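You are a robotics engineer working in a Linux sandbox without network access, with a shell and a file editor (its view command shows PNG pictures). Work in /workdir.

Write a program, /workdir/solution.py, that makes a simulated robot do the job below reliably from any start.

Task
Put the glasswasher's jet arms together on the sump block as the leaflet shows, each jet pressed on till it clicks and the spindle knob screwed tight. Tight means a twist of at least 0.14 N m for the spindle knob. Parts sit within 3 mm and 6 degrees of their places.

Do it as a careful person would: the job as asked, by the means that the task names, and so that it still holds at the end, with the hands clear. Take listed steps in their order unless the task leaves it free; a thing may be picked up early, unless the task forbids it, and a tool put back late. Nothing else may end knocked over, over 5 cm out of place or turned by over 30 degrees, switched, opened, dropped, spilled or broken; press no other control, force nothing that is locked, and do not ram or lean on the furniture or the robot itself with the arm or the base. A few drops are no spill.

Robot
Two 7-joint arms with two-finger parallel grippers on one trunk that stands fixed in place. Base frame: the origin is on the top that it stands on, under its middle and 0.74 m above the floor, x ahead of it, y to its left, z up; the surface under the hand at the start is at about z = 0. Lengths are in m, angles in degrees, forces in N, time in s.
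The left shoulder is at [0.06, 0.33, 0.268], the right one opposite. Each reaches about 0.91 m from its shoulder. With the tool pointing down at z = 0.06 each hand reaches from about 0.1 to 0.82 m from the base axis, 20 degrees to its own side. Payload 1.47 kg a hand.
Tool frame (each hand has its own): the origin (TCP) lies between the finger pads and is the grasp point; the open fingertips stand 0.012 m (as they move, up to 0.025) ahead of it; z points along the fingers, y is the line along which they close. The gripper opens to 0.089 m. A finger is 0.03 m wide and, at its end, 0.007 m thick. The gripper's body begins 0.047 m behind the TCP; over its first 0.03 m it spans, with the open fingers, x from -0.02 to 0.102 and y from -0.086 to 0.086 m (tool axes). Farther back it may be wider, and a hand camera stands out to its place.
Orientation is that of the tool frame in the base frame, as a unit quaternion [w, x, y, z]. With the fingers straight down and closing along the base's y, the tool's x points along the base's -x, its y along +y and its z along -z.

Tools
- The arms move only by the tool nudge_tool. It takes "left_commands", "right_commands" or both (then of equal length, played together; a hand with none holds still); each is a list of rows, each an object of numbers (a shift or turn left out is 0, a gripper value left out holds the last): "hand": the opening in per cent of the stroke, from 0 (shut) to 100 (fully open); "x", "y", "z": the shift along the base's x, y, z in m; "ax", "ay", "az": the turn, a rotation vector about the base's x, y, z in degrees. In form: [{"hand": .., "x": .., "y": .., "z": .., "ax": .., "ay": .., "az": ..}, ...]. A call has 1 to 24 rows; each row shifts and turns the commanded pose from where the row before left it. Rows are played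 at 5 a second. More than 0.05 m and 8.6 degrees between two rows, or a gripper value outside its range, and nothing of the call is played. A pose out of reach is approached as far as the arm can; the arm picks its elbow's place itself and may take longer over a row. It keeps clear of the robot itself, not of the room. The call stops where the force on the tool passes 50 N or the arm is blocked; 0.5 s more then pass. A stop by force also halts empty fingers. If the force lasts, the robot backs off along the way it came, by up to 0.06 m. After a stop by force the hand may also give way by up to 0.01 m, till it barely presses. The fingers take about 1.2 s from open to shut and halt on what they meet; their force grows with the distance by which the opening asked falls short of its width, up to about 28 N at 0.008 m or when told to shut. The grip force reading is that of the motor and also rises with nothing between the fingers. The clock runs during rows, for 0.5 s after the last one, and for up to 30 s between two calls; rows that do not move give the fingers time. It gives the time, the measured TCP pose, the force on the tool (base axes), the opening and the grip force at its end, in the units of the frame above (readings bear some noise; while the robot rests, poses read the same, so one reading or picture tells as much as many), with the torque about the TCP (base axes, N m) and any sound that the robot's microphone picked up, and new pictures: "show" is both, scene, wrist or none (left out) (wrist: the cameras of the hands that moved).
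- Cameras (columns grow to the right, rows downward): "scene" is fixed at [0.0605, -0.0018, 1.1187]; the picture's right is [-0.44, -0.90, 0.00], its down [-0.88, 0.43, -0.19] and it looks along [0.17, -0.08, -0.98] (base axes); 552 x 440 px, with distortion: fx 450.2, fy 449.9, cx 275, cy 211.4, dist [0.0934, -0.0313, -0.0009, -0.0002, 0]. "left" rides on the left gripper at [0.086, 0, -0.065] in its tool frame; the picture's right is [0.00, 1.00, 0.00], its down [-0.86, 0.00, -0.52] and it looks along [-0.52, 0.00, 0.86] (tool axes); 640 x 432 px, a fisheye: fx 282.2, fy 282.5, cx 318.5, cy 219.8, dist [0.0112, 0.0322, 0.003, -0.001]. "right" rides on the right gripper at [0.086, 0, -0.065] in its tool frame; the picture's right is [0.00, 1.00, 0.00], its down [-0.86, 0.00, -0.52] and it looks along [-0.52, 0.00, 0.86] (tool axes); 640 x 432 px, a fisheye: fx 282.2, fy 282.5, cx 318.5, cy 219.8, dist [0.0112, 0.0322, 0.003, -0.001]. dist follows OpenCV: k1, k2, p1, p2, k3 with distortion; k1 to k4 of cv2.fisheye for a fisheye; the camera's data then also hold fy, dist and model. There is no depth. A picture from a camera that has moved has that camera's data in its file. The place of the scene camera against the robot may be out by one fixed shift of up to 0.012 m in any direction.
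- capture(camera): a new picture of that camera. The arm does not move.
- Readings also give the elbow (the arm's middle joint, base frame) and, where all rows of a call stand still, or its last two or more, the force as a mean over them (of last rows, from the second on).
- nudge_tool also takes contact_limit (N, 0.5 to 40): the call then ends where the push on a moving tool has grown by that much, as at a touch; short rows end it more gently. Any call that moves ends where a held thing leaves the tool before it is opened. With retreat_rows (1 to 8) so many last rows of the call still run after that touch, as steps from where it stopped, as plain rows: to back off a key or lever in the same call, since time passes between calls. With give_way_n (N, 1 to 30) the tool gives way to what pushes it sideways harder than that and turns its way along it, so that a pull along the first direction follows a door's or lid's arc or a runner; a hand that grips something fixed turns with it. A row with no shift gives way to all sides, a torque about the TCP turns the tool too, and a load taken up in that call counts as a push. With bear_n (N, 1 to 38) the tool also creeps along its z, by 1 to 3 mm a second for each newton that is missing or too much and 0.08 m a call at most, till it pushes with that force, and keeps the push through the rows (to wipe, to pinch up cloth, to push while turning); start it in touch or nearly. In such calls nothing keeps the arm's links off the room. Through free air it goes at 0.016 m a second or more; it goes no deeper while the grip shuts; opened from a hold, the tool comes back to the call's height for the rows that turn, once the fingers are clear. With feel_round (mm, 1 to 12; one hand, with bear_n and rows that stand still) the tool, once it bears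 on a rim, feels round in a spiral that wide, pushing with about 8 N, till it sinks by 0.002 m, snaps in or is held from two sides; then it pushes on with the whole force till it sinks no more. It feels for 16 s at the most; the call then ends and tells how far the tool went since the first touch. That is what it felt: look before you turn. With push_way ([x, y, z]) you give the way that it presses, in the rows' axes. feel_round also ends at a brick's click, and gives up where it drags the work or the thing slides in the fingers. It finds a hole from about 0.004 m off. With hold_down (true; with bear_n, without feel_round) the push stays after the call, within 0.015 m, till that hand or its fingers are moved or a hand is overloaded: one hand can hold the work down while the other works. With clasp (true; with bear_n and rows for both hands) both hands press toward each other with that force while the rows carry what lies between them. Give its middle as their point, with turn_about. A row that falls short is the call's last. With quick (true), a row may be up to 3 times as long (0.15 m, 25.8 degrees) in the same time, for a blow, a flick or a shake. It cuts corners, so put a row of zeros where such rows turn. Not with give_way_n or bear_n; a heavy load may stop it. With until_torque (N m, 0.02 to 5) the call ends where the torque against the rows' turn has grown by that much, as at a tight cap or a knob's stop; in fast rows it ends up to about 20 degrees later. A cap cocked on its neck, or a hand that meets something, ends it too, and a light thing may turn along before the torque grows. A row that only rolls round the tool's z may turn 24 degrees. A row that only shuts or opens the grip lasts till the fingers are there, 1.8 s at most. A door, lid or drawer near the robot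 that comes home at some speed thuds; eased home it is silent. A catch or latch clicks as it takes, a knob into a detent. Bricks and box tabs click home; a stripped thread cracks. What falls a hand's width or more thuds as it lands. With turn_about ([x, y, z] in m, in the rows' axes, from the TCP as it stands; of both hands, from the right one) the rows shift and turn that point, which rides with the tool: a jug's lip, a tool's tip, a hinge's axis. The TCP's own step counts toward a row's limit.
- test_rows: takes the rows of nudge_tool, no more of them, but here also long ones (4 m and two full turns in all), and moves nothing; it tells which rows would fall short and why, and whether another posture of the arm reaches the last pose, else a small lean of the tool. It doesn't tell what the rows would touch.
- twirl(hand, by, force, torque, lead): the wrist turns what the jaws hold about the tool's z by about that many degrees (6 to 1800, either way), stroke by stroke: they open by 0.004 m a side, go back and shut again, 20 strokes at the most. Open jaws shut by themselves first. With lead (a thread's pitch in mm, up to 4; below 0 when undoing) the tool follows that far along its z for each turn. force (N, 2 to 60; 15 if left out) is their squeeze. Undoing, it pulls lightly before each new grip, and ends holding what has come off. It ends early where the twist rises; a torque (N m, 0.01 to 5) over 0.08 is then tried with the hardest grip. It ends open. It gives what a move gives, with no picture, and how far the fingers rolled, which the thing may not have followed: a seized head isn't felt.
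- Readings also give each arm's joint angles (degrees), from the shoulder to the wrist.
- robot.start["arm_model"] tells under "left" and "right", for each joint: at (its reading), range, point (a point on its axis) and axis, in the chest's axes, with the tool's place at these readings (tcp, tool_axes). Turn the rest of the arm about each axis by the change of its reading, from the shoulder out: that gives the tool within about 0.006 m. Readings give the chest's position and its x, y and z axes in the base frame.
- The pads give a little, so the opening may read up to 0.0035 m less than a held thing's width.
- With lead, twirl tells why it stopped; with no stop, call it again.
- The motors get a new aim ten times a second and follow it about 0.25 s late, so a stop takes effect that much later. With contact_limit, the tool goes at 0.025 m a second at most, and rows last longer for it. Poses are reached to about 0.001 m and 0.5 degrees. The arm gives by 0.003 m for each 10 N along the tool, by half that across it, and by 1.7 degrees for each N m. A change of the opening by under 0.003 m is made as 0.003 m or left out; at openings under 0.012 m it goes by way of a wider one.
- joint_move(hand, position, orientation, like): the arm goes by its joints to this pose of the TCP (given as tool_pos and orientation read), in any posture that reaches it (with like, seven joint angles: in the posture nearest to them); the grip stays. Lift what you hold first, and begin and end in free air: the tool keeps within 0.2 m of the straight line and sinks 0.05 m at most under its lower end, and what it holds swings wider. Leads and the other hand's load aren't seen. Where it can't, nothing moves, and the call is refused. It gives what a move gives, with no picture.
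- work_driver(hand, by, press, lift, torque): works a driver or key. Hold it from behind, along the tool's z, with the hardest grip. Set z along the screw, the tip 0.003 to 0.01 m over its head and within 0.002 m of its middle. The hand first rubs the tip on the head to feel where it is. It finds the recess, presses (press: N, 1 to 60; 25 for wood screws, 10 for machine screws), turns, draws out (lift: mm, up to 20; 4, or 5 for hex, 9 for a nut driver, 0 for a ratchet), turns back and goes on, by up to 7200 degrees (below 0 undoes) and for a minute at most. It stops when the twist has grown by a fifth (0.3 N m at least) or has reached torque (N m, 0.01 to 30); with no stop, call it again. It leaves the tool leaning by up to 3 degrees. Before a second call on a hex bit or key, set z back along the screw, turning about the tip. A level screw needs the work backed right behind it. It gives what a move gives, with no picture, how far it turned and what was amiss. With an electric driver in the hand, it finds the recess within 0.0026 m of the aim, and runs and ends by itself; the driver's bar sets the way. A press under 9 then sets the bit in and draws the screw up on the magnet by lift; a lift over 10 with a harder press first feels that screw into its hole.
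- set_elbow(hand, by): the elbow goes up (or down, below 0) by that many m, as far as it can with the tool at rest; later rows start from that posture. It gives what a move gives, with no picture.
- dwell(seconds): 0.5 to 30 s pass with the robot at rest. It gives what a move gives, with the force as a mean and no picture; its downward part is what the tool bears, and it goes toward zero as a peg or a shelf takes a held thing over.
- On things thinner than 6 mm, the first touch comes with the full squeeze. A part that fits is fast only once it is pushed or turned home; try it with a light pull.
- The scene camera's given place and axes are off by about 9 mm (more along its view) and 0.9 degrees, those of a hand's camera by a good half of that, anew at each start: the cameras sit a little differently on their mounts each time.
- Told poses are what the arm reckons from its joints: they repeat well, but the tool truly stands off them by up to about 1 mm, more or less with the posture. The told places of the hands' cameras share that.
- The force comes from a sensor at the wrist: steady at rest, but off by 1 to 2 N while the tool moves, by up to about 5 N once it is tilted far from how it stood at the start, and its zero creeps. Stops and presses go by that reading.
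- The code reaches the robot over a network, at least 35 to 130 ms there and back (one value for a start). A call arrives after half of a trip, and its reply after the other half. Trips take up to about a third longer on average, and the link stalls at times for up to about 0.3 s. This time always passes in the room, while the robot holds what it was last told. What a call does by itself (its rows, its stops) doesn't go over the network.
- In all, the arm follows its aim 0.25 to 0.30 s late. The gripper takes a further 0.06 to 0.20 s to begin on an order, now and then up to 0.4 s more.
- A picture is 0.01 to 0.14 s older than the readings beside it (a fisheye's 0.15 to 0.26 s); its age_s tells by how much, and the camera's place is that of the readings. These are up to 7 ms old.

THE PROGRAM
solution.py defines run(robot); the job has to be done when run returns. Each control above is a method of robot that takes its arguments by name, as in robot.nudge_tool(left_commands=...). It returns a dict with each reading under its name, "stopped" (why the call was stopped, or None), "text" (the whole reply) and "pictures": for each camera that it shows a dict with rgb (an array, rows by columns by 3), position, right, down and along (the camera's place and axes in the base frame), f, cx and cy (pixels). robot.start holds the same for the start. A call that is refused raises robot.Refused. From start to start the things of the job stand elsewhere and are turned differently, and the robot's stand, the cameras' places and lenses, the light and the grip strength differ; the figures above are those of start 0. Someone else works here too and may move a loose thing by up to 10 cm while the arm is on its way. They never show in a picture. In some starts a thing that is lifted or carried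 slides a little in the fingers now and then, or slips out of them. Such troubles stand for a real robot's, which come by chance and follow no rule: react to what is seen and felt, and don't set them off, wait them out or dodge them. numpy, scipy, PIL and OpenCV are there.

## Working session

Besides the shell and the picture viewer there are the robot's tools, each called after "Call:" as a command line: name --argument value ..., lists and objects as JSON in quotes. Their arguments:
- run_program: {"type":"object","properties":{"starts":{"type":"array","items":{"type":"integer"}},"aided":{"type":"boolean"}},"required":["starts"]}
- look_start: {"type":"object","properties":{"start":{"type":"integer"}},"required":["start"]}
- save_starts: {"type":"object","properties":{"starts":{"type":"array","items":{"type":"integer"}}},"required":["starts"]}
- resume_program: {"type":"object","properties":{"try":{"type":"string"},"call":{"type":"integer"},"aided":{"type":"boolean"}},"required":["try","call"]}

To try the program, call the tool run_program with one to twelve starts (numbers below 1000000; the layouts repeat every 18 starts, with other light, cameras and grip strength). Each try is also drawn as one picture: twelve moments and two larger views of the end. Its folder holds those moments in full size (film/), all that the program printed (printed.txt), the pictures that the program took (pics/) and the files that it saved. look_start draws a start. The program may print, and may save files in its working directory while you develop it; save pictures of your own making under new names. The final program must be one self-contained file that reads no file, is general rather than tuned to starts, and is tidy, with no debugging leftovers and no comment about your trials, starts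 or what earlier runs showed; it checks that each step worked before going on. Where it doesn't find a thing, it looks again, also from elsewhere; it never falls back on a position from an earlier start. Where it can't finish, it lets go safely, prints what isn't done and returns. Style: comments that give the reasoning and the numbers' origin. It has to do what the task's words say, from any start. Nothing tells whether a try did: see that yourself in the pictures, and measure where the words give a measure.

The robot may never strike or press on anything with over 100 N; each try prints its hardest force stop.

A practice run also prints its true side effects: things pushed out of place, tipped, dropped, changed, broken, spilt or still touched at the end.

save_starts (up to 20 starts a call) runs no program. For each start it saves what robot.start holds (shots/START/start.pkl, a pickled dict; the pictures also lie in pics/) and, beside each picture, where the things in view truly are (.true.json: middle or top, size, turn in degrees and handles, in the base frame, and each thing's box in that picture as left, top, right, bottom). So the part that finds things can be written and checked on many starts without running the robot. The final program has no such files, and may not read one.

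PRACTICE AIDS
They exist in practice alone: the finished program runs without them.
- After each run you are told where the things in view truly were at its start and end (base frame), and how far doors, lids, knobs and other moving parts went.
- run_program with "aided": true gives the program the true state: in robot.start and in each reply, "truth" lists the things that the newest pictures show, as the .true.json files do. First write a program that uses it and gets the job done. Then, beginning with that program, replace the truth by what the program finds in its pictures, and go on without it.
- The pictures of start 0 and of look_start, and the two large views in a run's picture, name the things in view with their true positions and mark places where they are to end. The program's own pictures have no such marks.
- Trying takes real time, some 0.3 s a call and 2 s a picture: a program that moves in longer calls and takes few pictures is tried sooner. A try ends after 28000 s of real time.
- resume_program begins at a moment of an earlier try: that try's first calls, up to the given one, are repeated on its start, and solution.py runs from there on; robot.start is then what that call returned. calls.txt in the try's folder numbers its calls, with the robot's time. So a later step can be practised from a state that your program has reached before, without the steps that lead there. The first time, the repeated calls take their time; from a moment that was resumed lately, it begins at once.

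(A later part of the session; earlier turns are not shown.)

```bash
cd /workdir && cat src/g_hand.py src/h_room.py
```

```text
# ------------------------------------------------------------------------------------- hands

class Kinematics:
    """One arm's joints, from the model that the robot gives at the start."""

    def __init__(self, start, side):
        model = start["arm_model"][side]
        axes, origin = np.array(start["chest axes"], float).T, np.array(start["chest position"])
        self.at = np.radians(model["at"])
        # Near the end of the wrist's roll, or with the wrist straight, the arm swings its elbow.
        limits = np.array(model["range"]) + np.outer([4, 4, 4, 3, 4, 4, 18], (1, -1))
        limits[[2, 4]], limits[5, 0] = ((-30, 30), (-100, 100)), 15
        self.low, self.high = np.radians(limits).T
        self.points = np.array(model["point"]) @ axes.T + origin
        self.axes = unit(np.array(model["axis"]) @ axes.T)
        self.tcp = axes @ model["tcp"] + origin
        self.tool = Rotation.from_matrix(axes @ np.array(model["tool_axes"]).T).as_matrix()
        self.shoulder = self.points[1]

    def forward(self, joints):
        """The tool's place and axes, and each joint's point and axis."""
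        rot, shift, points, axes = np.eye(3), np.zeros(3), [], []
        turns = Rotation.from_rotvec(self.axes * (joints - self.at)[:, None]).as_matrix()
        for point, axis, turned in zip(self.points, self.axes, turns):
            points.append(rot @ point + shift)
            axes.append(rot @ axis)
            rot = rot @ turned
            shift = points[-1] - rot @ point
        return rot @ self.tcp + shift, rot @ self.tool, np.array(points), np.array(axes)

    def drift(self, joints):
        """How far the tool is pushed sideways for each mm that a push from below lifts it.

        It is the joints that give. Taken as equal springs they overstate the drift by about half.
        """
        tcp, _, points, axes = self.forward(joints)
        slopes = np.cross(axes, tcp - points)
        give = slopes.T @ slopes[:, 2]
        return 0.65 * vec(give[:2], 0) / give[2]

    def solve(self, pos, rot):
        """Joint angles for a pose, with the elbow above the arm as its own control likes it."""
        joints = np.radians([0.0, -20, 0, 130, 0, 65, 0])
        swing = bearing(pos - self.shoulder) - bearing(self.forward(joints)[0] - self.shoulder)
        joints[0] = math.radians(wrap(swing)) * np.sign(self.axes[0, 2])
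        _, tool, _, axes = self.forward(joints)
        joints[6] = np.clip(Rotation.from_matrix(rot @ tool.T).as_rotvec() @ axes[6], -3, 3)
        ease = vec(1, 1, 0.3, 1, 1, 1, 1)       # the third joint is the one that swings the elbow
        for _ in range(30):
            tcp, tool, points, axes = self.forward(joints)
            miss = np.r_[pos - tcp, 0.2 * Rotation.from_matrix(rot @ tool.T).as_rotvec()]
            if np.linalg.norm(miss) < 2e-4:
                return joints if (joints > self.low).all() and (joints < self.high).all() else None
            slopes = np.vstack([np.cross(axes, tcp - points).T, 0.2 * axes.T]) * ease
            step = ease * (slopes.T @ np.linalg.solve(slopes @ slopes.T + 1e-4 * np.eye(6), miss))
            joints = joints + step * min(1, 0.3 / np.abs(step).max())
        return None


class Hand:
    """An arm with its gripper and camera."""

    def __init__(self, robot, side):
        self.robot, self.side = robot, side
        self.arm = Kinematics(robot.start, side)
        self.mount = np.zeros(6)
        self.load = None        # what it holds, as a Thing in the tool frame
        self.lean = 0           # the lean with which it took that
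        self.girth = 0.0        # the opening at which it holds that
        self.heard = ""
        self.note(robot.start)
        self.aim = self.pos, self.rot       # the commanded pose, to which rows are added

    def note(self, reply):
        self.reply = reply
        self.pos = np.array(reply[self.side + "_tool_pos"])
        w, x, y, z = reply[self.side + "_orientation"]
        self.rot = Rotation.from_quat([x, y, z, w]).as_matrix()
        self.width = reply[self.side + "_width"]
        self.force = np.array(reply[self.side + "_contact_force"])
        self.joints = np.radians(reply[self.side + "_joint angles"])
        self.heard += str(reply.get("heard", ""))
        return reply

    def check_grip(self):
        if self.load and self.width < self.girth - 0.003:
            name, self.girth = self.load.kind.name, self.width
            # On a thing the grip reads 20 N or more; fingers that are still closing read next to none.
            if self.width > 0.003 and self.reply[self.side + "_grasp_force"] > 10:
                raise Trouble(f"the {name} has slid in the fingers")
            self.load = None
            raise Trouble(f"the {name} is no longer between the fingers")

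    def play(self, rows, **options):
        """Plays rows; tells whether they ran to their end."""
        for first in range(0, len(rows), 24):
            commands = {self.side + "_commands": rows[first:first + 24]}
            reply = self.note(self.robot.nudge_tool(**commands, **options))
            stopped = reply["stopped"] or "out of reach" in reply["text"]
            if stopped or "bear_n" in options:
                self.aim = self.pos, self.rot
            self.check_grip()
            if stopped:
                return False
        return True

    def rows(self, *poses, step=0.04):
        """Rows in straight lines through the poses, within the limits of 0.05 m and 8.6 degrees."""
        rows, here = [], self.aim
        for pos, rot in poses:
            shift = pos - here[0]
            spin = Rotation.from_matrix(rot @ here[1].T).as_rotvec(degrees=True)
            count = math.ceil(max(np.linalg.norm(shift) / step, np.linalg.norm(spin) / 8, 1e-6))
            rows += [dict(zip(("x", "y", "z", "ax", "ay", "az"),
                              (vec(shift, spin) / count).tolist()))] * count
            here = pos, rot
        return rows

    def reaches(self, *poses):
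        """Whether the robot itself would follow straight lines through the poses."""
        rows = self.rows(*poses, step=0.3)[:24]
        return "fall short" not in self.robot.test_rows(**{self.side + "_commands": rows})["text"]

    def try_move(self, pos, rot=None, step=0.04, **options):
        pose = pos, self.aim[1] if rot is None else rot
        rows = self.rows(pose, step=step)
        self.aim = pose
        return self.play(rows, **options)

    def move(self, pos, rot=None):
        if not self.try_move(pos, rot) and np.linalg.norm(self.pos - pos) > 0.003:
            raise HeldUp(f"the {self.side} hand was held up on its way")

    def straddle(self, pos, rot, kind):
        """Goes down with a finger on either side of a part."""
        if not self.try_move(pos, rot, contact_limit=5) and self.pos[2] > pos[2] + 0.002:
            raise Trouble(f"the fingers met something beside the {kind.name}")

    def lower(self, depth, force, step=0.04):
        """Goes straight down by `depth`, or till it meets that force."""
        return self.try_move(self.aim[0] - depth * UP, step=step, contact_limit=force)

    def press_home(self, depth, force):
        """Goes down by up to `depth` and presses till something snaps, or with that force.

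        Gives whether it snapped, and how far under its first height it ended.
        """
        self.play([{}])
        top, idle, self.heard = self.pos[2], self.force[2], ""
        self.lower(depth, 3, step=0.0015)
        # Left to itself the arm would drift outward as it gives and drag the work along. So it
        # goes in steps of 3 mm, about 4 N each, and aims as far inward as it is made to drift.
        start, drift = self.aim[0], self.arm.drift(self.joints)
        for push in np.arange(0.003, 0.04, 0.003):
            aim = start - push * UP
            if ("snap" in self.heard or self.force[2] - idle > force or top - self.pos[2] > depth + 0.005
                    or not self.try_move(aim - drift * (self.pos[2] - aim[2] - 0.001))):
                break
        # The arm is wound up like a spring, and would jump down if the fingers opened now.
        bottom = self.pos[2]
        self.try_move(vec(start[:2], bottom + 0.002))
        return "snap" in self.heard, top - bottom

    def twirl(self, torque, lead):
        """Screws on what stands between the fingers for a minute; tells whether it got that tight."""
        reply = self.note(self.robot.twirl(hand=self.side, by=1800, force=20, torque=torque, lead=lead))
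        self.aim = self.pos, self.rot
        if self.width < 0.003:
            raise Trouble("there is nothing to turn between the fingers")
        return "torque asked" in str(reply["stopped"])

    def set_opening(self, width):
        self.play([{"hand": float(np.clip(100 * width / STROKE, 0, 100))}])

    def swing(self, joints):
        """Goes to a posture by the joints; tells whether it got there."""
        pos, rot = self.arm.forward(joints)[:2]
        x, y, z, w = Rotation.from_matrix(rot).as_quat().tolist()
        try:
            stopped = self.note(self.robot.joint_move(
                hand=self.side, position=pos.tolist(), orientation=[w, x, y, z],
                like=np.degrees(joints).tolist()))["stopped"]
        except self.robot.Refused:
            return False
        self.aim = (self.pos, self.rot) if stopped else (pos, rot)
        self.check_grip()
        return not stopped

    def look(self):
        # A still row first, since the fisheye's picture is up to 0.26 s old.
        self.play([{}])
        picture = self.robot.capture(camera=self.side)["pictures"][self.side]
        return View(picture, self.pos, self.rot, self.width, self.mount)

    def held(self):
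        """Its load in the base frame."""
        return Thing(self.load.kind, self.pos + self.rot @ self.load.pos, self.rot @ self.load.rot)

    def hold(self, thing):
        self.load, self.girth = thing.seen_from(self.pos, self.rot), self.width


# ---------------------------------------------------------------------------- keeping clear
# What is in the way is kept as balls, rows of (x, y, z, radius); most are bare points.

def balls(points, radius=0.0):
    points = np.reshape(points, (-1, 3))
    return np.c_[points, np.full(len(points), radius)]


def surface(thing):
    """Points on a thing, close enough together that no finger gets between them."""
    kind = thing.kind
    if isinstance(kind, Round):
        radii, heights = np.array(kind.profile, float).T / 1000
        levels = np.union1d(heights, np.arange(0, kind.height, 0.012))
        edges = join(*(arc(np.interp(z, heights, radii), z, count=24) for z in levels))
    elif isinstance(kind, JetArm):
        tip = vec(kind.reach + CAP_LENGTH, kind.half_widths[1], kind.height)
        edges = join(arm_edges(kind), *(line(tip * (a, -1, 1), tip * (a, 1, 1), 5) for a in (-1, 1)))
    elif kind == "block":
        edges = join(block_edges(), block_edges() * (1.06, 1.11, 0.15), arc(0.021, BOSS_TOP),
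                     *(arc(0.006, z, count=8) for z in np.arange(SPINDLE_TOP, BOSS_TOP, -0.01)))
    else:
        half = vec(0, LEAFLET_WIDTH / 2, 0)
        slope = np.linspace(vec(0, 0, 0.004), vec(LEAFLET_DEPTH, 0, LEAFLET_HEIGHT), 40)
        edges = join(*(line(at - half, at + half, 36) for at in slope))
    return balls(thing.carry(edges[:, 0]))


def fixtures(hands, bench):
    """The walls at the bench's edges, the camera mast and the arms' own bases."""
    far, right, left = bench
    corners = [vec(-0.1, right, 0), vec(far, right, 0), vec(far, left, 0), vec(-0.1, left, 0)]
    found = [balls(line(a + z * UP, b + z * UP, int(apart(a, b) / 0.025))[:, 0])
             for a, b in zip(corners, corners[1:]) for z in np.arange(0.02, 0.7, 0.04)]
    # Sizes are from pictures, with the room added that the robot's own control asks for.
    for pos, foot, radius, top in [(np.zeros(3), (0.05, 0.05), 0.035, 0.8)] + [
            (hand.arm.shoulder * (1, 1, 0), (0.07, 0.008), 0.064, 0.3) for hand in hands]:
        found.append(balls(pos + arc(*foot, count=60)[:, 0]))
        found += [balls(pos + z * UP, radius + 0.009 * (pos.any() and z > 0.1)) for z in np.arange(0, top, 0.015)]
    return np.vstack(found)


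def load_box(load):
    points = surface(load)[:, :3]
    low, high = points.min(0), points.max(0)
    return [(low[0], high[0], low[1], high[1], high[2])]


def clearance(obstacles, pos, rot, boxes):
    """The least distance between boxes in the tool frame and the obstacles, up to 5 cm."""
    local = (obstacles[:, :3] - pos) @ rot
    # Even at travel height the gripper ends 0.45 m up; what is higher only matters to the arm.
    near = (np.abs(local[:, :2]) < 0.25).all(1) & (obstacles[:, 2] < 0.45)
    x, y, z = local[near].T[:, :, None]
    x0, x1, y0, y1, front = np.transpose(boxes)
    gaps = np.maximum([np.maximum(x0 - x, x - x1), np.maximum(y0 - y, y - y1), z - front], 0)
    return (np.linalg.norm(gaps, axis=0) - obstacles[near, 3:]).min(initial=0.05)


def links(arm, joints):
    """Balls along an arm from its elbow to its wrist; its tubes and joints are 0.11 m thick."""
    points = arm.forward(joints)[2]
    return balls([np.linspace(points[a], points[b], 6) for a, b in ((3, 5), (5, 6))], 0.055)


def arm_clearance(obstacles, arm, joints):
    own = links(arm, joints)
    underside = (own[:, 2] - own[:, 3]).min()
    # The arm is bound to stand close to its own base, and keeps clear of that by itself.
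    high = obstacles[(obstacles[:, 2] + obstacles[:, 3] > underside - 0.05)
                     & (np.hypot(*(obstacles[:, :2] - arm.shoulder[:2]).T) > 0.01)]
    gaps = np.linalg.norm(high[:, None, :3] - own[:, :3], axis=-1) - high[:, 3:] - own[:, 3]
    return gaps.min(initial=underside)


def parking(hand, walls=None):
    """Joints that fold an arm away, as far to its own side as the walls allow, if they are known."""
    for swing in (10,) if walls is None else (65, 50, 35, 20, 10):
        yaw = swing if hand.side == "left" else -swing
        pos, rot = vec(hand.arm.shoulder[:2], 0.33) + 0.27 * heading(yaw), pointing_down(yaw + 180)
        if swing == 10 or clearance(walls, pos, rot, gripper_boxes(STROKE)) > 0.03:
            return hand.arm.solve(pos, rot)


def resting_arm(arm, joints):
    """An arm as an obstacle to the other one, with its gripper and camera."""
    pos, rot, points, axes = arm.forward(joints)
    gripper = [pos + rot @ vec(x, 0, z) for x, z in ((0, -0.02), (0, -0.1), (0.06, -0.08))]
    # The shoulder's and the elbow's motors stand out sideways from the upper arm.
    upper = [np.linspace(arm.shoulder, points[3], 7) + side * axes[1] for side in (-0.06, 0, 0.06)]
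    # The robot's own control wants some room between its arms.
    return np.vstack([balls(upper, 0.058), links(arm, joints), balls(gripper, 0.075)]) + (0, 0, 0, 0.008)


def lowest(pos, rot, boxes):
    """The height of the boxes' lowest corner."""
    x0, x1, y0, y1, front = np.transpose(boxes)
    corners = np.array([(x, y, front) for x in (x0, x1) for y in (y0, y1)])
    return pos[2] + np.einsum("i,cib->cb", rot[2], corners).min()


# A swing by the joints may sink 5 cm; from this height it still clears the spindle with the
# longest load. The lower ones are for the edge of an arm's reach.
TRAVEL_HEIGHTS = (0.29, 0.25, 0.22)


def way_out(rot):
    """How a hand draws back for each metre that it rises: along its own axis, if that is steep."""
    back = -rot[:, 2]
    return vec(back[:2] / max(back[2], 2 * math.hypot(*back[:2])), 1)


@dataclass
class Approach:
    """A way for a hand to come down to a pose in a straight line."""
    hand: Hand
    pos: np.ndarray
    rot: np.ndarray
    posture: np.ndarray     # the joints at travel height
    opening: float

    def back(self, rise):
        """The place on the way in that lies so much higher."""
        return self.pos + rise * way_out(self.rot)


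def posture_over(arm, pos, rot):
    """The joints that hold the tool at travel height, drawn back from a pose."""
    for height in TRAVEL_HEIGHTS:
        joints = arm.solve(pos + (height - pos[2]) * way_out(rot), rot)
        if joints is not None:
            return joints
    return None


def approaches(hand, poses, opening, obstacles, least=0.002):
    """The poses that a hand can come down to with this opening, the best first.

    `poses` are (place, axes, penalty); a penalty of 1 weighs as much as 1 mm less room.
    """
    rated, boxes = [], gripper_boxes(opening)
    for pos, rot, penalty in poses:
        # The wrist is in the middle of its range when the camera looks back at the shoulder.
        roll = abs(wrap(yaw_of(rot) - bearing(hand.arm.shoulder - pos)))
        if roll < 165 and apart(pos, hand.arm.shoulder) < 0.85 and lowest(pos, rot, boxes[10:]) > 0.008:
            room = clearance(obstacles, pos, rot, boxes)
            if room >= least:
                rated.append((penalty + roll / 60 - 1000 * min(room, 0.012), pos, rot))
    for _, pos, rot in sorted(rated, key=lambda entry: entry[0]):
        joints = hand.arm.solve(pos, rot)
        way = Approach(hand, pos, rot, None if joints is None else posture_over(hand.arm, pos, rot), opening)
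        if (way.posture is not None
                and min(arm_clearance(obstacles, hand.arm, at) for at in (joints, way.posture)) > 0.005
                and min(clearance(obstacles, way.back(rise), rot, boxes)
                        for rise in np.arange(0.03, 0.2, 0.03)) >= least):
            yield way


def grip_pose(part, yaw, lean=0.0, stretch=0.0):
    """Where the tool has to stand to hold a part.

    A leaning finger comes down on one corner, so the part is taken nearer to that corner. With a
    `stretch` of 1 it is taken as far toward the other corner as the pads still cover it.
    """
    rot, slant = pointing_down(yaw, lean), abs(math.sin(math.radians(lean)))
    low, cover = (0.0015, part.middle[2]) if part.fallen else (part.pos[2] + part.kind.grip, 0.005)
    along = np.interp(stretch, (0, 1), (0.0165 - 0.014 * min(abs(lean) / 35, 1),
                                        min(cover / max(slant, 0.01), 0.029)))
    on_pads = vec((0.0165 - along) * (1 if lean >= 0 else -1), 0, tip_lead(2 * part.kind.radius))
    return vec(part.middle[:2], low + along * slant) - rot @ on_pads, rot


def righting_pose(part, lean):
    """A grip on a fallen part that leaves its foot standing out, so that it can be set down on it."""
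    pos, rot = grip_pose(part, part.yaw + 180, lean)
    along = 0.012 + math.sin(math.radians(part.tilt)) * max(0.0045, part.kind.height - 0.024)
    tips = part.pos + along * heading(part.yaw)
    return vec((tips - rot[:, 2] * tip_lead(2 * part.kind.radius))[:2], pos[2]), rot


def girth(part, pos, rot):
    """How wide a part is between the fingers of a tool in this pose."""
    if part.fallen:
        return np.ptp(surface(part)[:, :3] @ rot[:, 1])
    kind, beyond = part.kind, abs(part.local(pos)[0]) - 0.0165
    return kind.width_at(beyond) if isinstance(kind, JetArm) and beyond > kind.radius else 2 * kind.radius


def landing_pose(load, pos, yaw, lean):
    """Where the tool has to stand for its load to touch the bench with its foot over a place."""
    rot = pointing_down(yaw, lean)
    drop = min(load.pos @ rot[2], (surface(load)[:, :3] @ rot[2]).min(),
               lowest(np.zeros(3), rot, gripper_boxes(2 * load.kind.radius)[:10]) - 0.001)
    return vec((pos - rot @ load.pos)[:2], -drop), rot


def tool_pose(load, pos, yaw, tilt=np.eye(3)):
    """Where the tool has to stand for its load to stand at a place, upright or so tilted."""
    rot = tilt @ turn("z", yaw) @ load.rot.T
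    return pos - rot @ load.pos, rot


def under_fingertips(kind, lean):
    """A part as it stands to a hand that presses on its top with shut fingers and this lean."""
    rot = pointing_down(0, lean)
    # Leaning fingers press with their lower corner; off the part's axis that would make it jam.
    contact = rot @ vec(0.014 * np.sign(lean), 0, tip_lead(0))
    return standing(kind, (0, 0, 0)).seen_from(kind.height * UP - contact, rot)


def load_of(kind, lean):
    """How a part will sit in a hand that takes it with this lean."""
    part = standing(kind, (0, 0, 0))
    return part.seen_from(*grip_pose(part, 0, lean))
```

```bash
cd /workdir && cat src/i_scene.py
```

```text
# ----------------------------------------------------------------------- the leaflet's steps

@dataclass(frozen=True, eq=False)
class Step:
    """One part to be fitted, `x` along the thing that takes it and with its foot on `level`."""
    kind: object
    x: float
    level: float
    yaw: float = 0.0        # against the block
    arm: "Step" = None      # for a jet, the step that mounts its arm

    @property
    def entry(self):
        """The height at which its foot first meets what takes it."""
        if self.arm:
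            return self.level + NIPPLE_HEIGHT
        return BLOCK_TOP if self.kind in WELLS else SPINDLE_TOP

    @property
    def release(self):
        """The height of its foot when it is let go.

        Below 0.088 the gripper's body would land on the spindle, so from there a part slides down.
        Under a jet, its arm rocks over the rim of the part below, 15 mm from the spindle.
        """
        if self.arm:
            return self.level - (abs(self.x) - 0.015) * math.tan(math.radians(self.arm.kind.play))
        if self.kind is KNOB:
            return THREAD_START
        return self.level if self.x else max(self.level, 0.088)


def jet_steps(kind, arm):
    return [Step(kind, side * x, arm.level + arm.kind.height, arm=arm)
            for x in arm.kind.nipples for side in (1, -1)]


# Each level on the spindle is the one below plus the height of the part on it.
WASH = Step(WASH_ARM, 0, 0.075)
RINSE = Step(RINSE_ARM, 0, 0.117, yaw=90)
STEPS = [Step(PIPE, WELLS[PIPE][0], WELL_FLOOR), Step(FILTER, WELLS[FILTER][0], WELL_FLOOR),
         Step(RING, 0, BOSS_TOP), WASH, *jet_steps(BLUE_JET, WASH), Step(SPACER, 0, 0.095),
         RINSE, *jet_steps(RED_JET, RINSE), Step(RING, 0, 0.131), Step(KNOB, 0, 0.141)]

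# A lean lets a hand reach nearer to its shoulder or farther from it. At 33 and -60 degrees its
# body all but touches the bench. Parts are fitted with a slight one wherever that will do.
LEANS = (0, 8, -8, 15, -15, 22, -22, 28, 33, -45, -55)
FITTING_LEANS = LEANS[:5]
STEEPEST = -60


def strain(hand, pos, lean=0):
    """How awkward a place is for a hand, which is at its best upright and 0.4 m from its shoulder."""
    reach = np.linalg.norm((pos - hand.arm.shoulder)[..., :2], axis=-1)
    return np.maximum(np.abs(reach - 0.4), 0.1) + abs(lean) / 30


class Scene:
    """What is known of the bench, and the ways in which the hands can work on it."""

    def __init__(self, hands):
        self.hands = hands
        self.block = self.leaflet = self.fixed = None
        self.parked = {hand: parking(hand) for hand in hands}
        self.loose = []
        self.done = []          # the steps whose parts are on the block
        self.clicked = []       # those of them whose jets have clicked
        self.barred = set()     # (step, hand, lean) that the robot refused
        self.turned = {WASH: 0.0, RINSE: 0.0}       # how far each arm has turned off its place

    def seat(self, step):
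        """A step's part as it sits once it is fitted."""
        base = self.seat(step.arm) if step.arm else self.block
        return standing(step.kind, vec(base.carry(vec(step.x, 0, 0))[:2], step.level),
                        base.yaw + step.yaw + self.turned.get(step, 0))

    def tilt(self, step):
        """How a part has to be tilted to go on straight: a jet, like its arm under the push."""
        play = math.copysign(step.arm.kind.play, step.x) if step.arm else 0
        return Rotation.from_rotvec(play * self.seat(step).rot[:, 1], degrees=True).as_matrix()

    def fitted(self, but=None):
        return [self.seat(step) for step in self.done if step is not but]

    def spindle(self):
        return standing(SPINDLE, self.block.pos)

    def needed(self, kind):
        return kind.count - sum(step.kind is kind for step in self.done)

    def missing(self):
        return [kind for kind in (WASH_ARM, RINSE_ARM) + ROUND_KINDS
                if len(self.parts(kind)) < self.needed(kind)]

    def parts(self, kind):
        return [part for part in self.loose if part.kind is kind]

    def other(self, hand):
        return self.hands[hand is self.hands[0]]

    def handiest(self, pos):
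        return sorted(self.hands, key=lambda hand: strain(hand, pos))

    def obstacles(self, hand, part=None, step=None):
        """All that is in a hand's way, but for that loose part and the part of that step."""
        things = [self.block] + [thing for thing in self.loose if thing is not part]
        idle = self.other(hand)
        return np.vstack([self.fixed, resting_arm(idle.arm, self.parked[idle])]
                         + [surface(thing) for thing in things + self.fitted(step)])

    def find_all(self, views):
        """Takes in a round of pictures; tells whether they show the block and the leaflet."""
        views = [view.past(self.fitted()) for view in views]
        # Close looks and touch have told the block's place better than these pictures can.
        stays = self.block and fit_block(views, self.block, 0)[1] > 0.3
        block, leaflet = self.block if stays else find_block(views), self.leaflet or find_leaflet(views)
        if not block or not leaflet:
            return False
        self.block, self.leaflet = block, leaflet
        self.fixed = np.vstack([fixtures(self.hands, find_bench(views)), surface(leaflet)])
        self.parked = {hand: parking(hand, self.fixed) for hand in self.hands}
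        self.find_loose([view.past([block] + self.fitted()) for view in views])
        return True

    def find_loose(self, views):
        arms = [find_jet_arm(views, kind) for kind in (WASH_ARM, RINSE_ARM) if self.needed(kind)]
        self.loose = [arm for arm in arms if arm]
        taken = [thing for thing in (self.block, self.leaflet, *self.loose) if thing]
        # What clearly matches a standing part is taken for one, till a close look tells otherwise.
        for least, fallen in ((0.5, False), (0.4, True)):
            rated = [pair for kind in ROUND_KINDS if kind in self.missing()
                     for pair in find_round(views, kind, (0,) + kind.tilts * fallen, taken, least)]
            # The pipe and the knob are both black, so the best matches of all kinds choose first.
            for _, part in sorted(rated, key=lambda pair: -pair[0]):
                if part.kind in self.missing() and not any(covers(other, part.middle) for other in self.loose):
                    self.loose.append(part)

    def ways_to_pick(self, part, hand, lean, also=(), along=0.0, askew=0, stretch=0.5):
        """Ways to a part past all obstacles and those `also` given.

        An arm may be taken so far `along` from its hub, and a fallen part so many degrees `askew`.
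        """
        obstacles = np.vstack([self.obstacles(hand, part), *also])
        spot = Thing(part.kind, part.carry(vec(along, 0, 0)), part.rot)
        any_yaw = isinstance(part.kind, Round) and not part.fallen
        yaws = range(0, 360, 10) if any_yaw else part.yaw + askew + vec(180, 0)
        # A part is found to within a millimetre, so a tight spot may be entered with 3 mm a side.
        for gap, stretched in ((0.006, 0), (0.003, 0), (0.003, stretch)):
            poses = [(*grip_pose(spot, yaw, lean, stretched), 0) for yaw in yaws]
            yield from approaches(hand, poses, girth(part, *poses[0][:2]) + 2 * gap, obstacles)

    # A plan is a part, the ways to pick it, and the lean at which to set it down again, if at all.

    def plans_to_right(self, part):
        """A fallen part is taken with its top toward the camera and set down with the camera high.

        That turns it by up to 75 degrees, and from there it rocks onto its foot by itself. One that
        has fallen beyond its side is first laid on its side.
        """
        by = part.tilt - 90 if part.tilt > 100 else 90
        # The raised corner of a leaning finger has to stay under the part's axis.
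        leans = (15, 8) if part.kind.radius > 0.01 else (8, 0)
        for gap, lean, hand in product((0.006, 0.003), leans, self.hands):
            ways = approaches(hand, [(*righting_pose(part, lean), 0)], 2 * (part.kind.radius + gap),
                              self.obstacles(hand, part))
            yield part, ways, max(lean - by, STEEPEST)

    def plans_to_shift(self, part):
        """Any grip will do to move a part to a better place; the surest come first."""
        if isinstance(part.kind, JetArm):
            # The grip bears an arm's weight up to 8 cm from its hub.
            grips = [dict(along=along) for along in (0, 0.05, -0.05, 0.08, -0.08)]
        else:
            # A part that has rolled up against something can still be taken by its ends.
            grips = [dict(stretch=stretch, askew=askew) for stretch in (0.5, 1)
                     for askew in ((0, 90, 20, -20, 70, 110) if part.fallen else (0,))]
        for grip, lean, hand in product(grips, LEANS, self.handiest(part.pos)):
            yield part, self.ways_to_pick(part, hand, lean, **grip), lean

    def plans_to_fetch(self, step, holds):
        """Taking a part so that it can be fitted comes first, then what would make that possible."""
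        parts, seat = self.parts(step.kind), self.seat(step)
        choices = [(part, hand, lean) for part in parts if not part.fallen for hand, lean in holds]
        choices.sort(key=lambda choice: strain(choice[1], choice[0].pos, choice[2]) + strain(choice[1], seat.pos))
        return chain(((choice[0], self.ways_to_pick(*choice), None) for choice in choices),
                     *(self.plans_to_right(part) for part in parts if part.fallen),
                     *map(self.plans_to_shift, parts))

    def ways_to_seat(self, step, hand, load):
        seat = self.seat(step)
        foot, poses = vec(seat.pos[:2], step.release), []
        for turned in (0, 180) if isinstance(step.kind, JetArm) else range(0, 360, 10):
            # A jet is best held with the fingers on either side of its arm, away from the others.
            penalty = abs(wrap(turned, 180)) / 10 if step.arm else 0
            poses.append((*tool_pose(load, foot, seat.yaw + turned, self.tilt(step)), penalty))
        return approaches(hand, poses, 2 * step.kind.radius + 0.011,
                          self.obstacles(hand, step=step.arm))

    def holds_for(self, step):
        """The hands and leans with which a step's part could be fitted."""
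        refused = {hand for barred, hand, _ in self.barred if barred is step}
        for hands, leans in product(([hand for hand in self.hands if hand not in refused], self.hands),
                                    (FITTING_LEANS, LEANS[:7])):
            holds = [(hand, lean) for lean in leans for hand in hands
                     if (step, hand, lean) not in self.barred
                     and any(self.ways_to_seat(step, hand, load_of(step.kind, lean)))]
            if holds:
                break
        return holds

    def ways_to_tamp(self, step):
        """Ways down onto a jet's top. Flat fingertips keep it straight, so lean counts the most."""
        for lean, hand in product(LEANS[:9], self.handiest(self.seat(step).pos)):
            yield from self.ways_to_seat(step, hand, under_fingertips(step.kind, lean))

    def ways_to_twirl(self, step):
        for hand in self.handiest(self.block.pos):
            yield from self.ways_to_seat(step, hand, load_of(step.kind, 0))

    def ways_to_straddle(self, step):
        """Ways down with a finger on either side of a mounted arm's end, where it ought to be."""
        kind, hub, yaw = step.kind, self.seat(step).pos, self.block.yaw + step.yaw
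        along = kind.reach - 0.03
        off = along * math.radians(abs(self.turned[step]))
        opening = min(kind.width_at(along) + 2 * (off + 0.01), STROKE)
        ends = [standing(kind, hub + along * heading(way), way) for way in (yaw, yaw + 180)]
        for hand, end, lean in sorted(product(self.hands, ends, FITTING_LEANS),
                                      key=lambda entry: strain(entry[0], entry[1].pos, entry[2])):
            # With the camera facing the hub, the picture shows the whole arm and the block.
            poses = [(*grip_pose(end, end.yaw + 180, lean), 0), (*grip_pose(end, end.yaw, lean), 5)]
            yield from approaches(hand, poses, opening, self.obstacles(hand, step=step))

    def ways_to_set_down(self, hand, lean, holds):
        """Ways to free places where the load can be righted or taken with one of the `holds`."""
        load, kind, obstacles = hand.load, hand.load.kind, self.obstacles(hand)
        low = obstacles[obstacles[:, 2] < 0.2]
        places = np.mgrid[0.12:0.6:0.03, -0.6:0.6:0.03, 0:1].reshape(3, -1).T
        room = np.array([(np.hypot(*(low[:, :2] - place[:2]).T) - low[:, 3]).min() for place in places])
        # The jet arms will sweep 0.14 m round the spindle; a hand needs 5 cm more to come down.
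        room = np.minimum(room, np.linalg.norm(places - self.block.pos, axis=1) - 0.15)
        effort = strain(hand, places) + np.min([strain(taker, places, lean) for taker, lean in holds], 0)
        for index in np.argsort(0.2 * effort - np.minimum(room, 0.08))[:60]:
            place = places[index]
            if room[index] < kind.radius + 0.015 or covers(self.leaflet, place):
                continue
            poses = [(*landing_pose(load, place, yaw, lean), 0) for yaw in range(0, 360, 15)]
            for way in approaches(hand, poses, hand.width + 0.011, obstacles, 0.006):
                part = settled(Thing(kind, place, way.rot @ load.rot))
                onward = ((ways for _, ways, _ in self.plans_to_right(part)) if part.fallen
                          else (self.ways_to_pick(part, *hold) for hold in holds))
                if clearance(obstacles, way.pos, way.rot, load_box(load)) > 0.02 and any(map(any, onward)):
                    yield way
                    break

    def in_the_way(self, step):
        """Loose parts that no hand could come down on once this step's arm is on the spindle."""
        seat = self.seat(step)
        # The arm turns a few degrees as it is worked on, and its jets stand on top of it.
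        arm = [surface(standing(step.kind, seat.pos + rise * UP, seat.yaw + turned))
               for turned in (-8, 0, 8) for rise in (0, 0.012)]
        return [part for part in self.loose if part.kind is not step.kind
                and apart(part.pos, seat.pos) < 0.25
                and not any(any(self.ways_to_pick(part, hand, lean, arm))
                            for lean in LEANS[:3] for hand in self.hands)]
```

```bash
cd /workdir && cat src/j_job.py
```

```text
# ------------------------------------------------------------------------------------- the job

# Where each hand looks from, 0.28 m up: x, y and the way its camera faces. Together they show all
# that the hands can reach. The second round looks past whatever hid a part from the first.
LOOKOUTS = (
    {"left": ((0.35, 0.25, 90), (0.45, 0.10, 0), (0.42, 0.22, 180), (0.30, 0.05, 180), (0.33, 0.05, -90)),
     "right": ((0.33, -0.45, -90), (0.42, -0.20, 0), (0.33, -0.30, 90), (0.30, -0.15, 180),
               (0.42, -0.42, 180))},
    {"left": ((0.40, 0.35, 135), (0.45, 0.28, 45), (0.20, 0.08, -135), (0.45, 0.00, -135)),
     "right": ((0.42, -0.40, -45), (0.20, -0.55, -135), (0.20, -0.08, 135), (0.45, -0.30, 135))})

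ATTEMPTS = 6


class Job:
    def __init__(self, robot):
        self.robot = robot
        self.hands = [Hand(robot, side) for side in ("left", "right")]
        self.scene = Scene(self.hands)

    # -- getting about

    def route(self, hand, posture, obstacles):
        """Postures that lead to this one clear of the obstacles, or None."""
        arm, obstacles = hand.arm, obstacles[obstacles[:, 2] > 0.1]
        boxes = np.vstack([gripper_boxes(hand.width)] + ([load_box(hand.load)] if hand.load else []))

        def room(joints):
            return min(clearance(obstacles, *arm.forward(joints)[:2], boxes),
                       arm_clearance(obstacles, arm, joints))

        def havens(joints):
            """Postures with the same roll in which the wrist has room: drawn in, or out in front."""
            return [[np.r_[joints[0], inner, joints[6]]], [np.r_[joints[0] / 2, joints[1:]]],
                    [np.r_[0, inner, joints[6]]]]

        inner = arm.solve(vec(arm.shoulder[:2] + (0.27, 0), 0.33), pointing_down(180))[1:6]
        start, least = hand.joints, min(0.02, room(hand.joints) - 0.002, room(posture) - 0.002)
        if room(posture) < 0.002:
            return None
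        for vias in sorted((a + b for a, b in product([[]] + havens(start), [[]] + havens(posture))), key=len):
            legs = list(zip([start] + vias, vias + [posture]))
            if all(room(joints) >= least for a, b in legs for joints in np.linspace(a, b, 14)):
                # A swing has to keep near the straight line, so a long one is made in parts.
                return [joints for a, b in legs
                        for joints in np.linspace(a, b, 2 + int(abs(a[0] - b[0]) / 1.2))[1:]]
        return None

    def swing(self, hand, posture, obstacles):
        if np.abs(hand.joints - posture).max() < 0.02:
            return True
        route = [posture] if obstacles is None else self.route(hand, posture, obstacles)
        return route is not None and all(hand.swing(joints) for joints in route)

    def travel(self, hand, posture):
        """Parks the other arm and goes to a posture at travel height; tells whether it got there."""
        scene, idle = self.scene, self.scene.other(hand)
        # Before the first look nothing is known, but nothing on the bench is as high as the hands.
        if scene.fixed is None:
            return self.swing(idle, scene.parked[idle], None) and self.swing(hand, posture, None)
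        self.swing(idle, scene.parked[idle], scene.obstacles(idle))
        return self.swing(hand, posture, scene.obstacles(hand))

    def go_over(self, ways):
        """Travels to the first of the approaches that the robot accepts, and gives it."""
        refused = []
        for way in ways:
            # What the robot refuses at one pose, it also refuses within 5 cm and 25 degrees of it.
            if any(way.hand is other.hand and apart(way.pos, other.pos) < 0.05
                   and np.trace(way.rot.T @ other.rot) > 2.8 for other in refused):
                continue
            if self.travel(way.hand, way.posture):
                if not way.hand.load:
                    way.hand.set_opening(way.opening)
                if way.hand.reaches((way.pos, way.rot)):
                    return way
            refused.append(way)
            if len(refused) == 8:
                break
        return None

    def rise(self, hand):
        """Draws a hand back along its own axis to travel height."""
        posture = posture_over(hand.arm, *hand.aim)
        if hand.pos[2] < TRAVEL_HEIGHTS[-1] - 0.005:
            top = hand.arm.forward(posture)[0] if posture is not None else vec(hand.pos[:2], 0.25)
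            hand.try_move(top)

    # -- looking

    def look_round(self, lookouts):
        """Pictures from the lookouts. The first round also calibrates each hand's camera."""
        views, first = [], self.scene.fixed is None
        for hand in self.hands:
            own = []
            for (x, y, yaw), opening in zip(lookouts[hand.side], (1, 0.55, 0.25, 1, 1)):
                posture = hand.arm.solve(vec(x, y, 0.28), pointing_down(yaw))
                if posture is not None and self.travel(hand, posture):
                    hand.set_opening(STROKE * (opening if first else 1))
                    own.append(hand.look())
            if first:
                hand.mount = calibrate(own)
                for view in own:
                    view.set_mount(hand.mount)
            views += own
        return views

    def survey(self):
        """Finds the block and all the loose parts, looking again from elsewhere if need be."""
        scene, views = self.scene, []
        for lookouts in LOOKOUTS:
            views += self.look_round(lookouts)
            found = scene.find_all(views)
            if found and not scene.missing():
                return
        if not found:
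            raise Trouble("the sump block or the leaflet is not to be seen")

    def check_load(self, hand, view):
        """Measures how the load sits between the fingers; gives the picture of what lies beyond."""
        held, axes = hand.held(), turn("z", yaw_of(hand.rot))
        turns = (0, 0, 0) if isinstance(held.kind, Round) else (0, 0.5, 2)
        seen, worth = fit_thing([view], held, (0.002, 0.0004, 0, *turns), axes=axes)
        slid, rival = fit_thing([view], held, (0.002, 0.0004, 0.002, *turns),
                                ((0, 0.005, 0.001), (2, 0.006, 0.001)), axes)
        # One picture tells the height too poorly to fit a part by, so one that has slid is taken anew.
        if rival > max(1.9 * worth, 0.5):
            hand.hold(slid)
            raise Trouble(f"the {held.kind.name} has slid in the fingers")
        if max(worth, rival) < 0.3:
            raise Trouble(f"the {held.kind.name} sits askew in the fingers")
        hand.hold(seen)
        return view.past([seen])

    def measure_block(self, view, edges=edges_of, span=0.006):
        turns = 1 if edges is edges_of else 0
        return fit_thing([view.past(view.screens + self.scene.fitted())], self.scene.block,
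                         (0.002, 0.002, 0, 0, 0, turns), span and ((0, span, 0.001), (1, span, 0.001)), edges=edges)

    def measure_arm(self, step, view, swing):
        """Measures how a mounted arm is turned, which it does freely; gives the arm as it stands."""
        scene, seat = self.scene, self.scene.seat(step)
        arm, worth = fit_thing([view.past(view.screens + scene.fitted(step))], seat,
                               (0.001, 0.002, 0, 0, 0, 3), axes=seat.rot,
                               search=((1, 0.003, 0.001), (5, swing, swing / 12)))
        if worth < 0.3:
            raise Trouble(f"the {step.kind.name} is not where it was")
        scene.turned[step] += wrap(arm.yaw - seat.yaw)
        return arm

    def check_block(self, view):
        """Makes sure from travel height that the block still stands where it stood."""
        if self.measure_block(view, span=0)[1] < 0.2:
            raise Trouble("the block is not where it was")

    def shows_seated(self, view, step):
        turns = 0 if isinstance(step.kind, Round) else 2
        return fit_thing([view.past(self.scene.fitted())], self.scene.seat(step), (0.001, 0.001, 0.001, 0, 0, turns),
                         ((0, 0.003, 0.001), (1, 0.003, 0.001)))[1] > 0.3

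    # -- taking and leaving

    def pick(self, part, way):
        """Takes a part, unless a close look calls for a new plan; tells whether it did."""
        hand, kind = way.hand, part.kind
        grip = 0 if part.fallen else kind.grip
        # With the fingertips 7 cm up nothing on the bench can touch them, even if it has moved.
        hand.move(way.back(0.07 - grip), way.rot)
        seen = find_again(hand.look(), part)
        if not seen:
            raise Trouble(f"the {kind.name} is not where it was")
        same = seen.rot[:, 2] @ part.rot[:, 2] > math.cos(math.radians(15))
        spin = turn("z", wrap(seen.yaw - part.yaw))
        way.pos, way.rot = seen.pos + spin @ (way.pos - part.pos), spin @ way.rot
        part.pos, part.rot = seen.pos, seen.rot
        if not same or not hand.reaches((way.pos, way.rot)):
            self.rise(hand)
            return False
        if not part.fallen:
            part.rot = turn("z", yaw_of(way.rot))       # its x is taken to run along the camera's view
        hand.lean = round(lean_of(way.rot))
        hand.move(way.back(surface(part)[:, 2].max() + 0.005 - grip), way.rot)
        hand.straddle(way.pos, way.rot, kind)
        hand.set_opening(0)
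        # The pads give, so a held thing reads up to 3.5 mm narrower; a fallen one may also turn.
        width = girth(part, hand.pos, hand.rot)
        if not (width / 2 if part.fallen else width - 0.005) < hand.width < width + 0.003:
            hand.set_opening(max(way.opening, hand.width + 0.006))
            raise Trouble(f"the fingers did not close on the {kind.name} as they should")
        self.scene.loose.remove(part)
        hand.hold(part)
        hand.load.pos[1] -= hand.load.middle[1]     # the jaws centre it
        self.rise(hand)
        return True

    def let_go(self, hand):
        part, hand.load = hand.held(), None
        hand.set_opening(hand.width + 0.011)
        return part

    def set_down(self, hand, lean, holds):
        """Leaves the load where one of the `holds` can take it, or else where this hand can."""
        way = self.go_over(way for takers in (holds, [(hand, 0)]) if takers
                           for way in self.scene.ways_to_set_down(hand, lean, takers))
        if not way:
            raise Trouble(f"there is no free place for the {hand.load.kind.name}")
        # A load that has slid may hang lower than it is thought to.
        hand.move(way.back(0.025), way.rot)
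        hand.move(way.pos + 0.018 * UP)
        hand.lower(0.020, 3, step=0.002)
        self.scene.loose.append(settled(self.let_go(hand)))
        self.rise(hand)

    def follow(self, plans, holds):
        """Follows the first plan that the robot accepts; gives the hand if that keeps the part."""
        for part, ways, landing in plans:
            way = self.go_over(ways)
            if way:
                if self.pick(part, way) and landing is not None:
                    self.set_down(way.hand, landing, holds)
                return way.hand if way.hand.load else None
        raise Trouble("no hand can take the part")

    def fetch(self, step):
        """Takes a part for this step in such a way that it can be fitted; gives the hand."""
        holds = self.scene.holds_for(step)
        if not holds or not self.scene.parts(step.kind):
            raise Trouble(f"no {step.kind.name} is to be seen" if holds else "no hand reaches the seat")
        # A part that has landed upside down has to be turned three times.
        for _ in range(8):
            hand = self.follow(self.scene.plans_to_fetch(step, holds), holds)
            if hand:
                return hand
        raise Trouble(f"the {step.kind.name} does not come to stand where a hand can take it")

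    # -- fitting

    def pose_for(self, hand, step, pos, yaw=None):
        """The tool's pose with the load's foot at a place, tilted as its step needs it."""
        tilt = self.scene.tilt(step)
        yaw = bearing(tilt.T @ hand.held().rot[:, 0]) if yaw is None else yaw
        return tool_pose(hand.load, pos, yaw, tilt)

    def bring(self, hand, step, pos, yaw=None):
        hand.move(*self.pose_for(hand, step, pos, yaw))

    def bring_near(self, hand, step, pos, offsets):
        """Takes the load off a place by the first offset, ahead and to the left, that has room."""
        obstacles, boxes = self.scene.obstacles(hand), gripper_boxes(hand.width)
        for offset in offsets:
            pose = self.pose_for(hand, step, pos + turn("z", yaw_of(hand.rot)) @ vec(offset, 0))
            if clearance(obstacles, *pose, boxes) > 0.005 and hand.reaches(pose):
                return hand.move(*pose)
        return self.bring(hand, step, pos)

    def sink(self, hand, level):
        """Lowers the load till its foot is on `level`, feeling for the way where it catches."""
        start = hand.pos
        for _ in range(4):
            hand.lower(hand.held().pos[2] - level + 0.001, 4)
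            if hand.held().pos[2] > level + 0.003:
                hand.play([{}] * 3, bear_n=10, feel_round=3, push_way=[0, 0, -1])
            # The hole is never that far from where it was seen: the load has slipped off instead.
            if apart(hand.pos, start) > 0.006:
                break
            if hand.held().pos[2] < level + 0.003:
                return
        raise Trouble(f"the {hand.load.kind.name} does not go in")

    def put_in_well(self, hand, step):
        scene = self.scene
        self.check_block(self.check_load(hand, hand.look()))
        self.bring(hand, step, vec(scene.seat(step).pos[:2], step.entry + 0.02))
        block, worth = self.measure_block(self.check_load(hand, hand.look()))
        if worth > 0.25:
            scene.block = block
        self.bring(hand, step, vec(scene.seat(step).pos[:2], step.entry + 0.005))
        self.sink(hand, step.level)

    def slip_on_spindle(self, hand, step):
        scene, is_arm = self.scene, isinstance(step.kind, JetArm)
        # The load would hide the spindle, so it is first held ahead of it or, if long, beside it.
        self.bring_near(hand, step, vec(scene.block.pos[:2], step.entry + 0.02),
                        [(0.02, 0)] * (not is_arm) + [(0.02, 0.035), (0.02, -0.035)])
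        block, worth = self.measure_block(self.check_load(hand, hand.look()), spindle_edges, 0.004)
        if worth < 0.4:
            raise Trouble("the spindle is not where it was")
        scene.block, yaw = block, hand.held().yaw
        if is_arm:
            yaw += wrap(scene.seat(step).yaw - yaw, 180)
        self.bring(hand, step, vec(block.pos[:2], step.entry + 0.005), yaw)
        self.sink(hand, step.release)
        # The part has half a millimetre of play, so it tells the spindle's place better than a look.
        scene.block.pos = hand.held().pos * (1, 1, 0)

    def tighten(self, step):
        """Screws the knob down from the start of its thread."""
        scene = self.scene
        way = self.go_over(scene.ways_to_twirl(step))
        if not way:
            raise Trouble("no hand reaches the spindle knob")
        hand, halfway = way.hand, (step.level + step.release) / 2
        hand.move(way.back(0.06), way.rot)
        if fit_thing([hand.look()], standing(KNOB, vec(scene.block.pos[:2], halfway)),
                     (0.001, 0.001, 0.003, 0, 0, 0), ((2, 0.007, 0.001),))[1] < 0.35:
            scene.done.remove(step)
            raise Trouble("the spindle knob is not on the spindle")
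        hand.move(way.back(0.02))
        for _ in range(6):
            # From 4 mm lower the pads hold the knob however far down it is, and in one call they
            # do not follow it down as far as the slip ring.
            hand.straddle(way.pos - 0.004 * UP, hand.aim[1], KNOB)
            # The job asks for 0.14 N m, and the wrist's reading is good to about 0.04. The thread
            # is M8, with 1.25 mm a turn, and takes about six turns.
            if hand.twirl(torque=0.24, lead=1.25):
                break
        else:
            raise Trouble("the spindle knob does not get tight")
        # A jammed thread feels tight as well, so a touch on its top has to show that it is down.
        hand.move(way.back(0.022))
        hand.set_opening(0)
        hand.lower(0.02, 3, step=0.002)
        if hand.pos[2] - tip_lead(0) - KNOB.height > halfway:
            raise Trouble("the spindle knob has jammed on its thread")
        self.rise(hand)

    def find_nipple(self, hand, step):
        """Looks at the nipple from close by; gives the place where the jet's foot belongs."""
        scene = self.scene
        # Held over its neighbours and a little ahead, the jet hides nothing of the nipple.
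        self.bring_near(hand, step, scene.seat(step).pos + 0.024 * UP, [(0.012, 0)])
        view = self.check_load(hand, hand.look())
        arm = find_crescent(view, self.measure_arm(step.arm, view, 3), step.x)
        near, worth = fit_thing([view.past(view.screens + scene.fitted(step.arm) + [scene.spindle()])], arm,
                                (0.0005, 0.001, 0, 0, 0, 0), axes=arm.rot,
                                edges=lambda thing, view: nipple_edges(thing, step.x, view))
        return (near if worth > 0.35 else arm).carry(vec(step.x, 0, arm.kind.height))

    def press_on(self, hand, step):
        """Puts a jet over its nipple and presses as hard as the grip bears."""
        view = self.check_load(hand, hand.look())
        self.check_block(view)
        self.measure_arm(step.arm, view, 15)
        # Across the arm a picture is exact; along it, it may miss by as much as the socket allows.
        for along in (0, 0.0015, -0.0015):
            foot = self.find_nipple(hand, step) + along * self.scene.seat(step).rot[:, 0]
            self.bring(hand, step, foot + 0.020 * UP)
            self.bring(hand, step, foot + 0.009 * UP)
            depth = hand.held().pos[2] - step.release
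            # At about 24 N the jet would slide between the pads.
            snapped, sunk = hand.press_home(depth + 0.002, 16)
            if snapped:
                self.scene.clicked.append(step)
            # Over the nipple it ends within 2 mm of its seat; on top of it, 5 mm or more.
            if snapped or abs(depth - sunk) < 0.003:
                return
            hand.move(vec(hand.aim[0][:2], hand.aim[0][2] + sunk + 0.011))
        raise Trouble(f"the {step.kind.name} does not go over its nipple")

    def tamp(self, step):
        """Presses a jet that sits on its nipple home with the shut fingertips."""
        scene = self.scene
        way = self.go_over(scene.ways_to_tamp(step))
        if not way:
            raise Trouble(f"no hand reaches the {step.kind.name}")
        hand, planned = way.hand, scene.seat(step)
        self.measure_arm(step.arm, hand.look(), 15)
        over = way.pos + (step.level - step.release + 0.008) * UP
        for _ in range(3):
            hand.move(over + 0.02 * UP + scene.seat(step).pos - planned.pos, way.rot)
            jet, worth = fit_thing([hand.look()], scene.seat(step), (0.002, 0.002, 0.001, 0, 0, 0),
                                   ((0, 0.004, 0.001), (1, 0.004, 0.001)))
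            if worth < 0.35:
                scene.done.remove(step)
                raise Trouble(f"the {step.kind.name} has come off its nipple")
            hand.set_opening(0)
            hand.move(over + (jet.pos - planned.pos) * (1, 1, 0))
            # Clicks take up to about 30 N, and at 45 N the robot counts its arm as blocked.
            if hand.press_home(step.level - step.release + 0.010, 38)[0]:
                scene.clicked.append(step)
                return self.rise(hand)
            hand.move(hand.aim[0] + 0.025 * UP)
            hand.set_opening(way.opening)
        raise Trouble(f"the {step.kind.name} does not click")

    def clear_ahead(self, step):
        """Before an arm goes on, moves the parts that it would hang over."""
        for part in self.scene.in_the_way(step) if isinstance(step.kind, JetArm) else ():
            holds = self.scene.holds_for([later for later in STEPS if later.kind is part.kind][-1])
            for _ in range(3):
                if holds and part in self.scene.loose:
                    self.follow(self.scene.plans_to_shift(part), holds)

    def put_on(self, hand, step):
        way = self.go_over(self.scene.ways_to_seat(step, hand, hand.load))
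        if not way:
            raise HeldUp(f"the {step.kind.name} cannot be brought to its seat")
        if step.arm:
            self.press_on(hand, step)
        elif step.kind in WELLS:
            self.put_in_well(hand, step)
        else:
            self.slip_on_spindle(hand, step)

    def place(self, step):
        scene = self.scene
        self.clear_ahead(step)
        hand = self.fetch(step)
        try:
            self.put_on(hand, step)
        except HeldUp:
            scene.barred.add((step, hand, hand.lean))
            raise
        self.let_go(hand)
        hand.try_move(hand.aim[0] + 0.06 * way_out(hand.rot))
        # What counts for a jet is its click, and the knob is looked at when it is tightened.
        seated = step.arm or step.kind is KNOB or self.shows_seated(hand.look(), step)
        self.rise(hand)
        if not (seated or self.shows_seated(hand.look(), step)):
            raise Trouble(f"the {step.kind.name} has not stayed on its seat")
        scene.done.append(step)

    def fit(self, step):
        if step not in self.scene.done:
            self.place(step)
        if step.kind is KNOB:
            self.tighten(step)
        elif step.arm and step not in self.scene.clicked:
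            self.tamp(step)

    def square(self, step):
        """Turns a mounted arm back to its place by closing the fingers on one end."""
        scene = self.scene
        # The outermost jets are 3 mm off their places once the arm is 1.4 degrees off its own.
        for allowed in (0.5, 0.7, 0.9, 1.1, 1.3):
            way = self.go_over(scene.ways_to_straddle(step))
            if not way:
                raise Trouble(f"no hand reaches the {step.kind.name}")
            hand = way.hand
            # Measured in one picture, the block and the arm share the camera's errors.
            view = hand.look()
            self.check_block(view)
            block, _ = self.measure_block(view)
            off = wrap(self.measure_arm(step, view, 15).yaw - block.yaw - step.yaw, 180)
            if abs(off) < allowed:
                return
            hand.move(way.back(0.04), way.rot)
            arm = self.measure_arm(step, hand.look(), 3)
            arm.rot = turn("z", -off) @ arm.rot
            pos = way.pos - arm.local(way.pos)[1] * arm.rot[:, 1]
            hand.move(pos + 0.035 * UP)
            if hand.try_move(pos, contact_limit=4):
                hand.set_opening(0)
                hand.set_opening(way.opening)
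                scene.turned[step] -= off
            self.rise(hand)
        raise Trouble(f"the {step.kind.name} does not stay in its place")

    # -- the whole

    def free_hands(self):
        for hand in self.hands:
            self.rise(hand)
            if hand.load:
                self.set_down(hand, hand.lean, [])

    def insist(self, action, step):
        """Tries a step again after trouble, each time with empty hands and a fresh look round."""
        for attempt in range(ATTEMPTS):
            try:
                if attempt or not self.scene.block:
                    self.free_hands()
                    self.survey()
                action(step)
                return True
            except (Trouble, self.robot.Refused) as trouble:
                print(f"Trouble: {trouble}.")
        return False

    def retire(self):
        """Leaves both hands empty and folded away."""
        try:
            self.free_hands()
        except Trouble as trouble:
            print(f"Trouble: {trouble}.")
        for hand in self.hands if self.scene.block else ():
            self.swing(hand, self.scene.parked[hand], self.scene.obstacles(hand))

    def carry_out(self):
        tasks = [(self.fit, step) for step in STEPS] + [(self.square, WASH), (self.square, RINSE)]
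        while tasks and self.insist(*tasks[0]):
            del tasks[0]
        self.retire()
        left = ", ".join(f"{action.__name__} the {step.kind.name}" for action, step in tasks)
        print(f"Not done: {left}." if tasks else "The jet arms are put together.")


def run(robot):
    Job(robot).carry_out()
```

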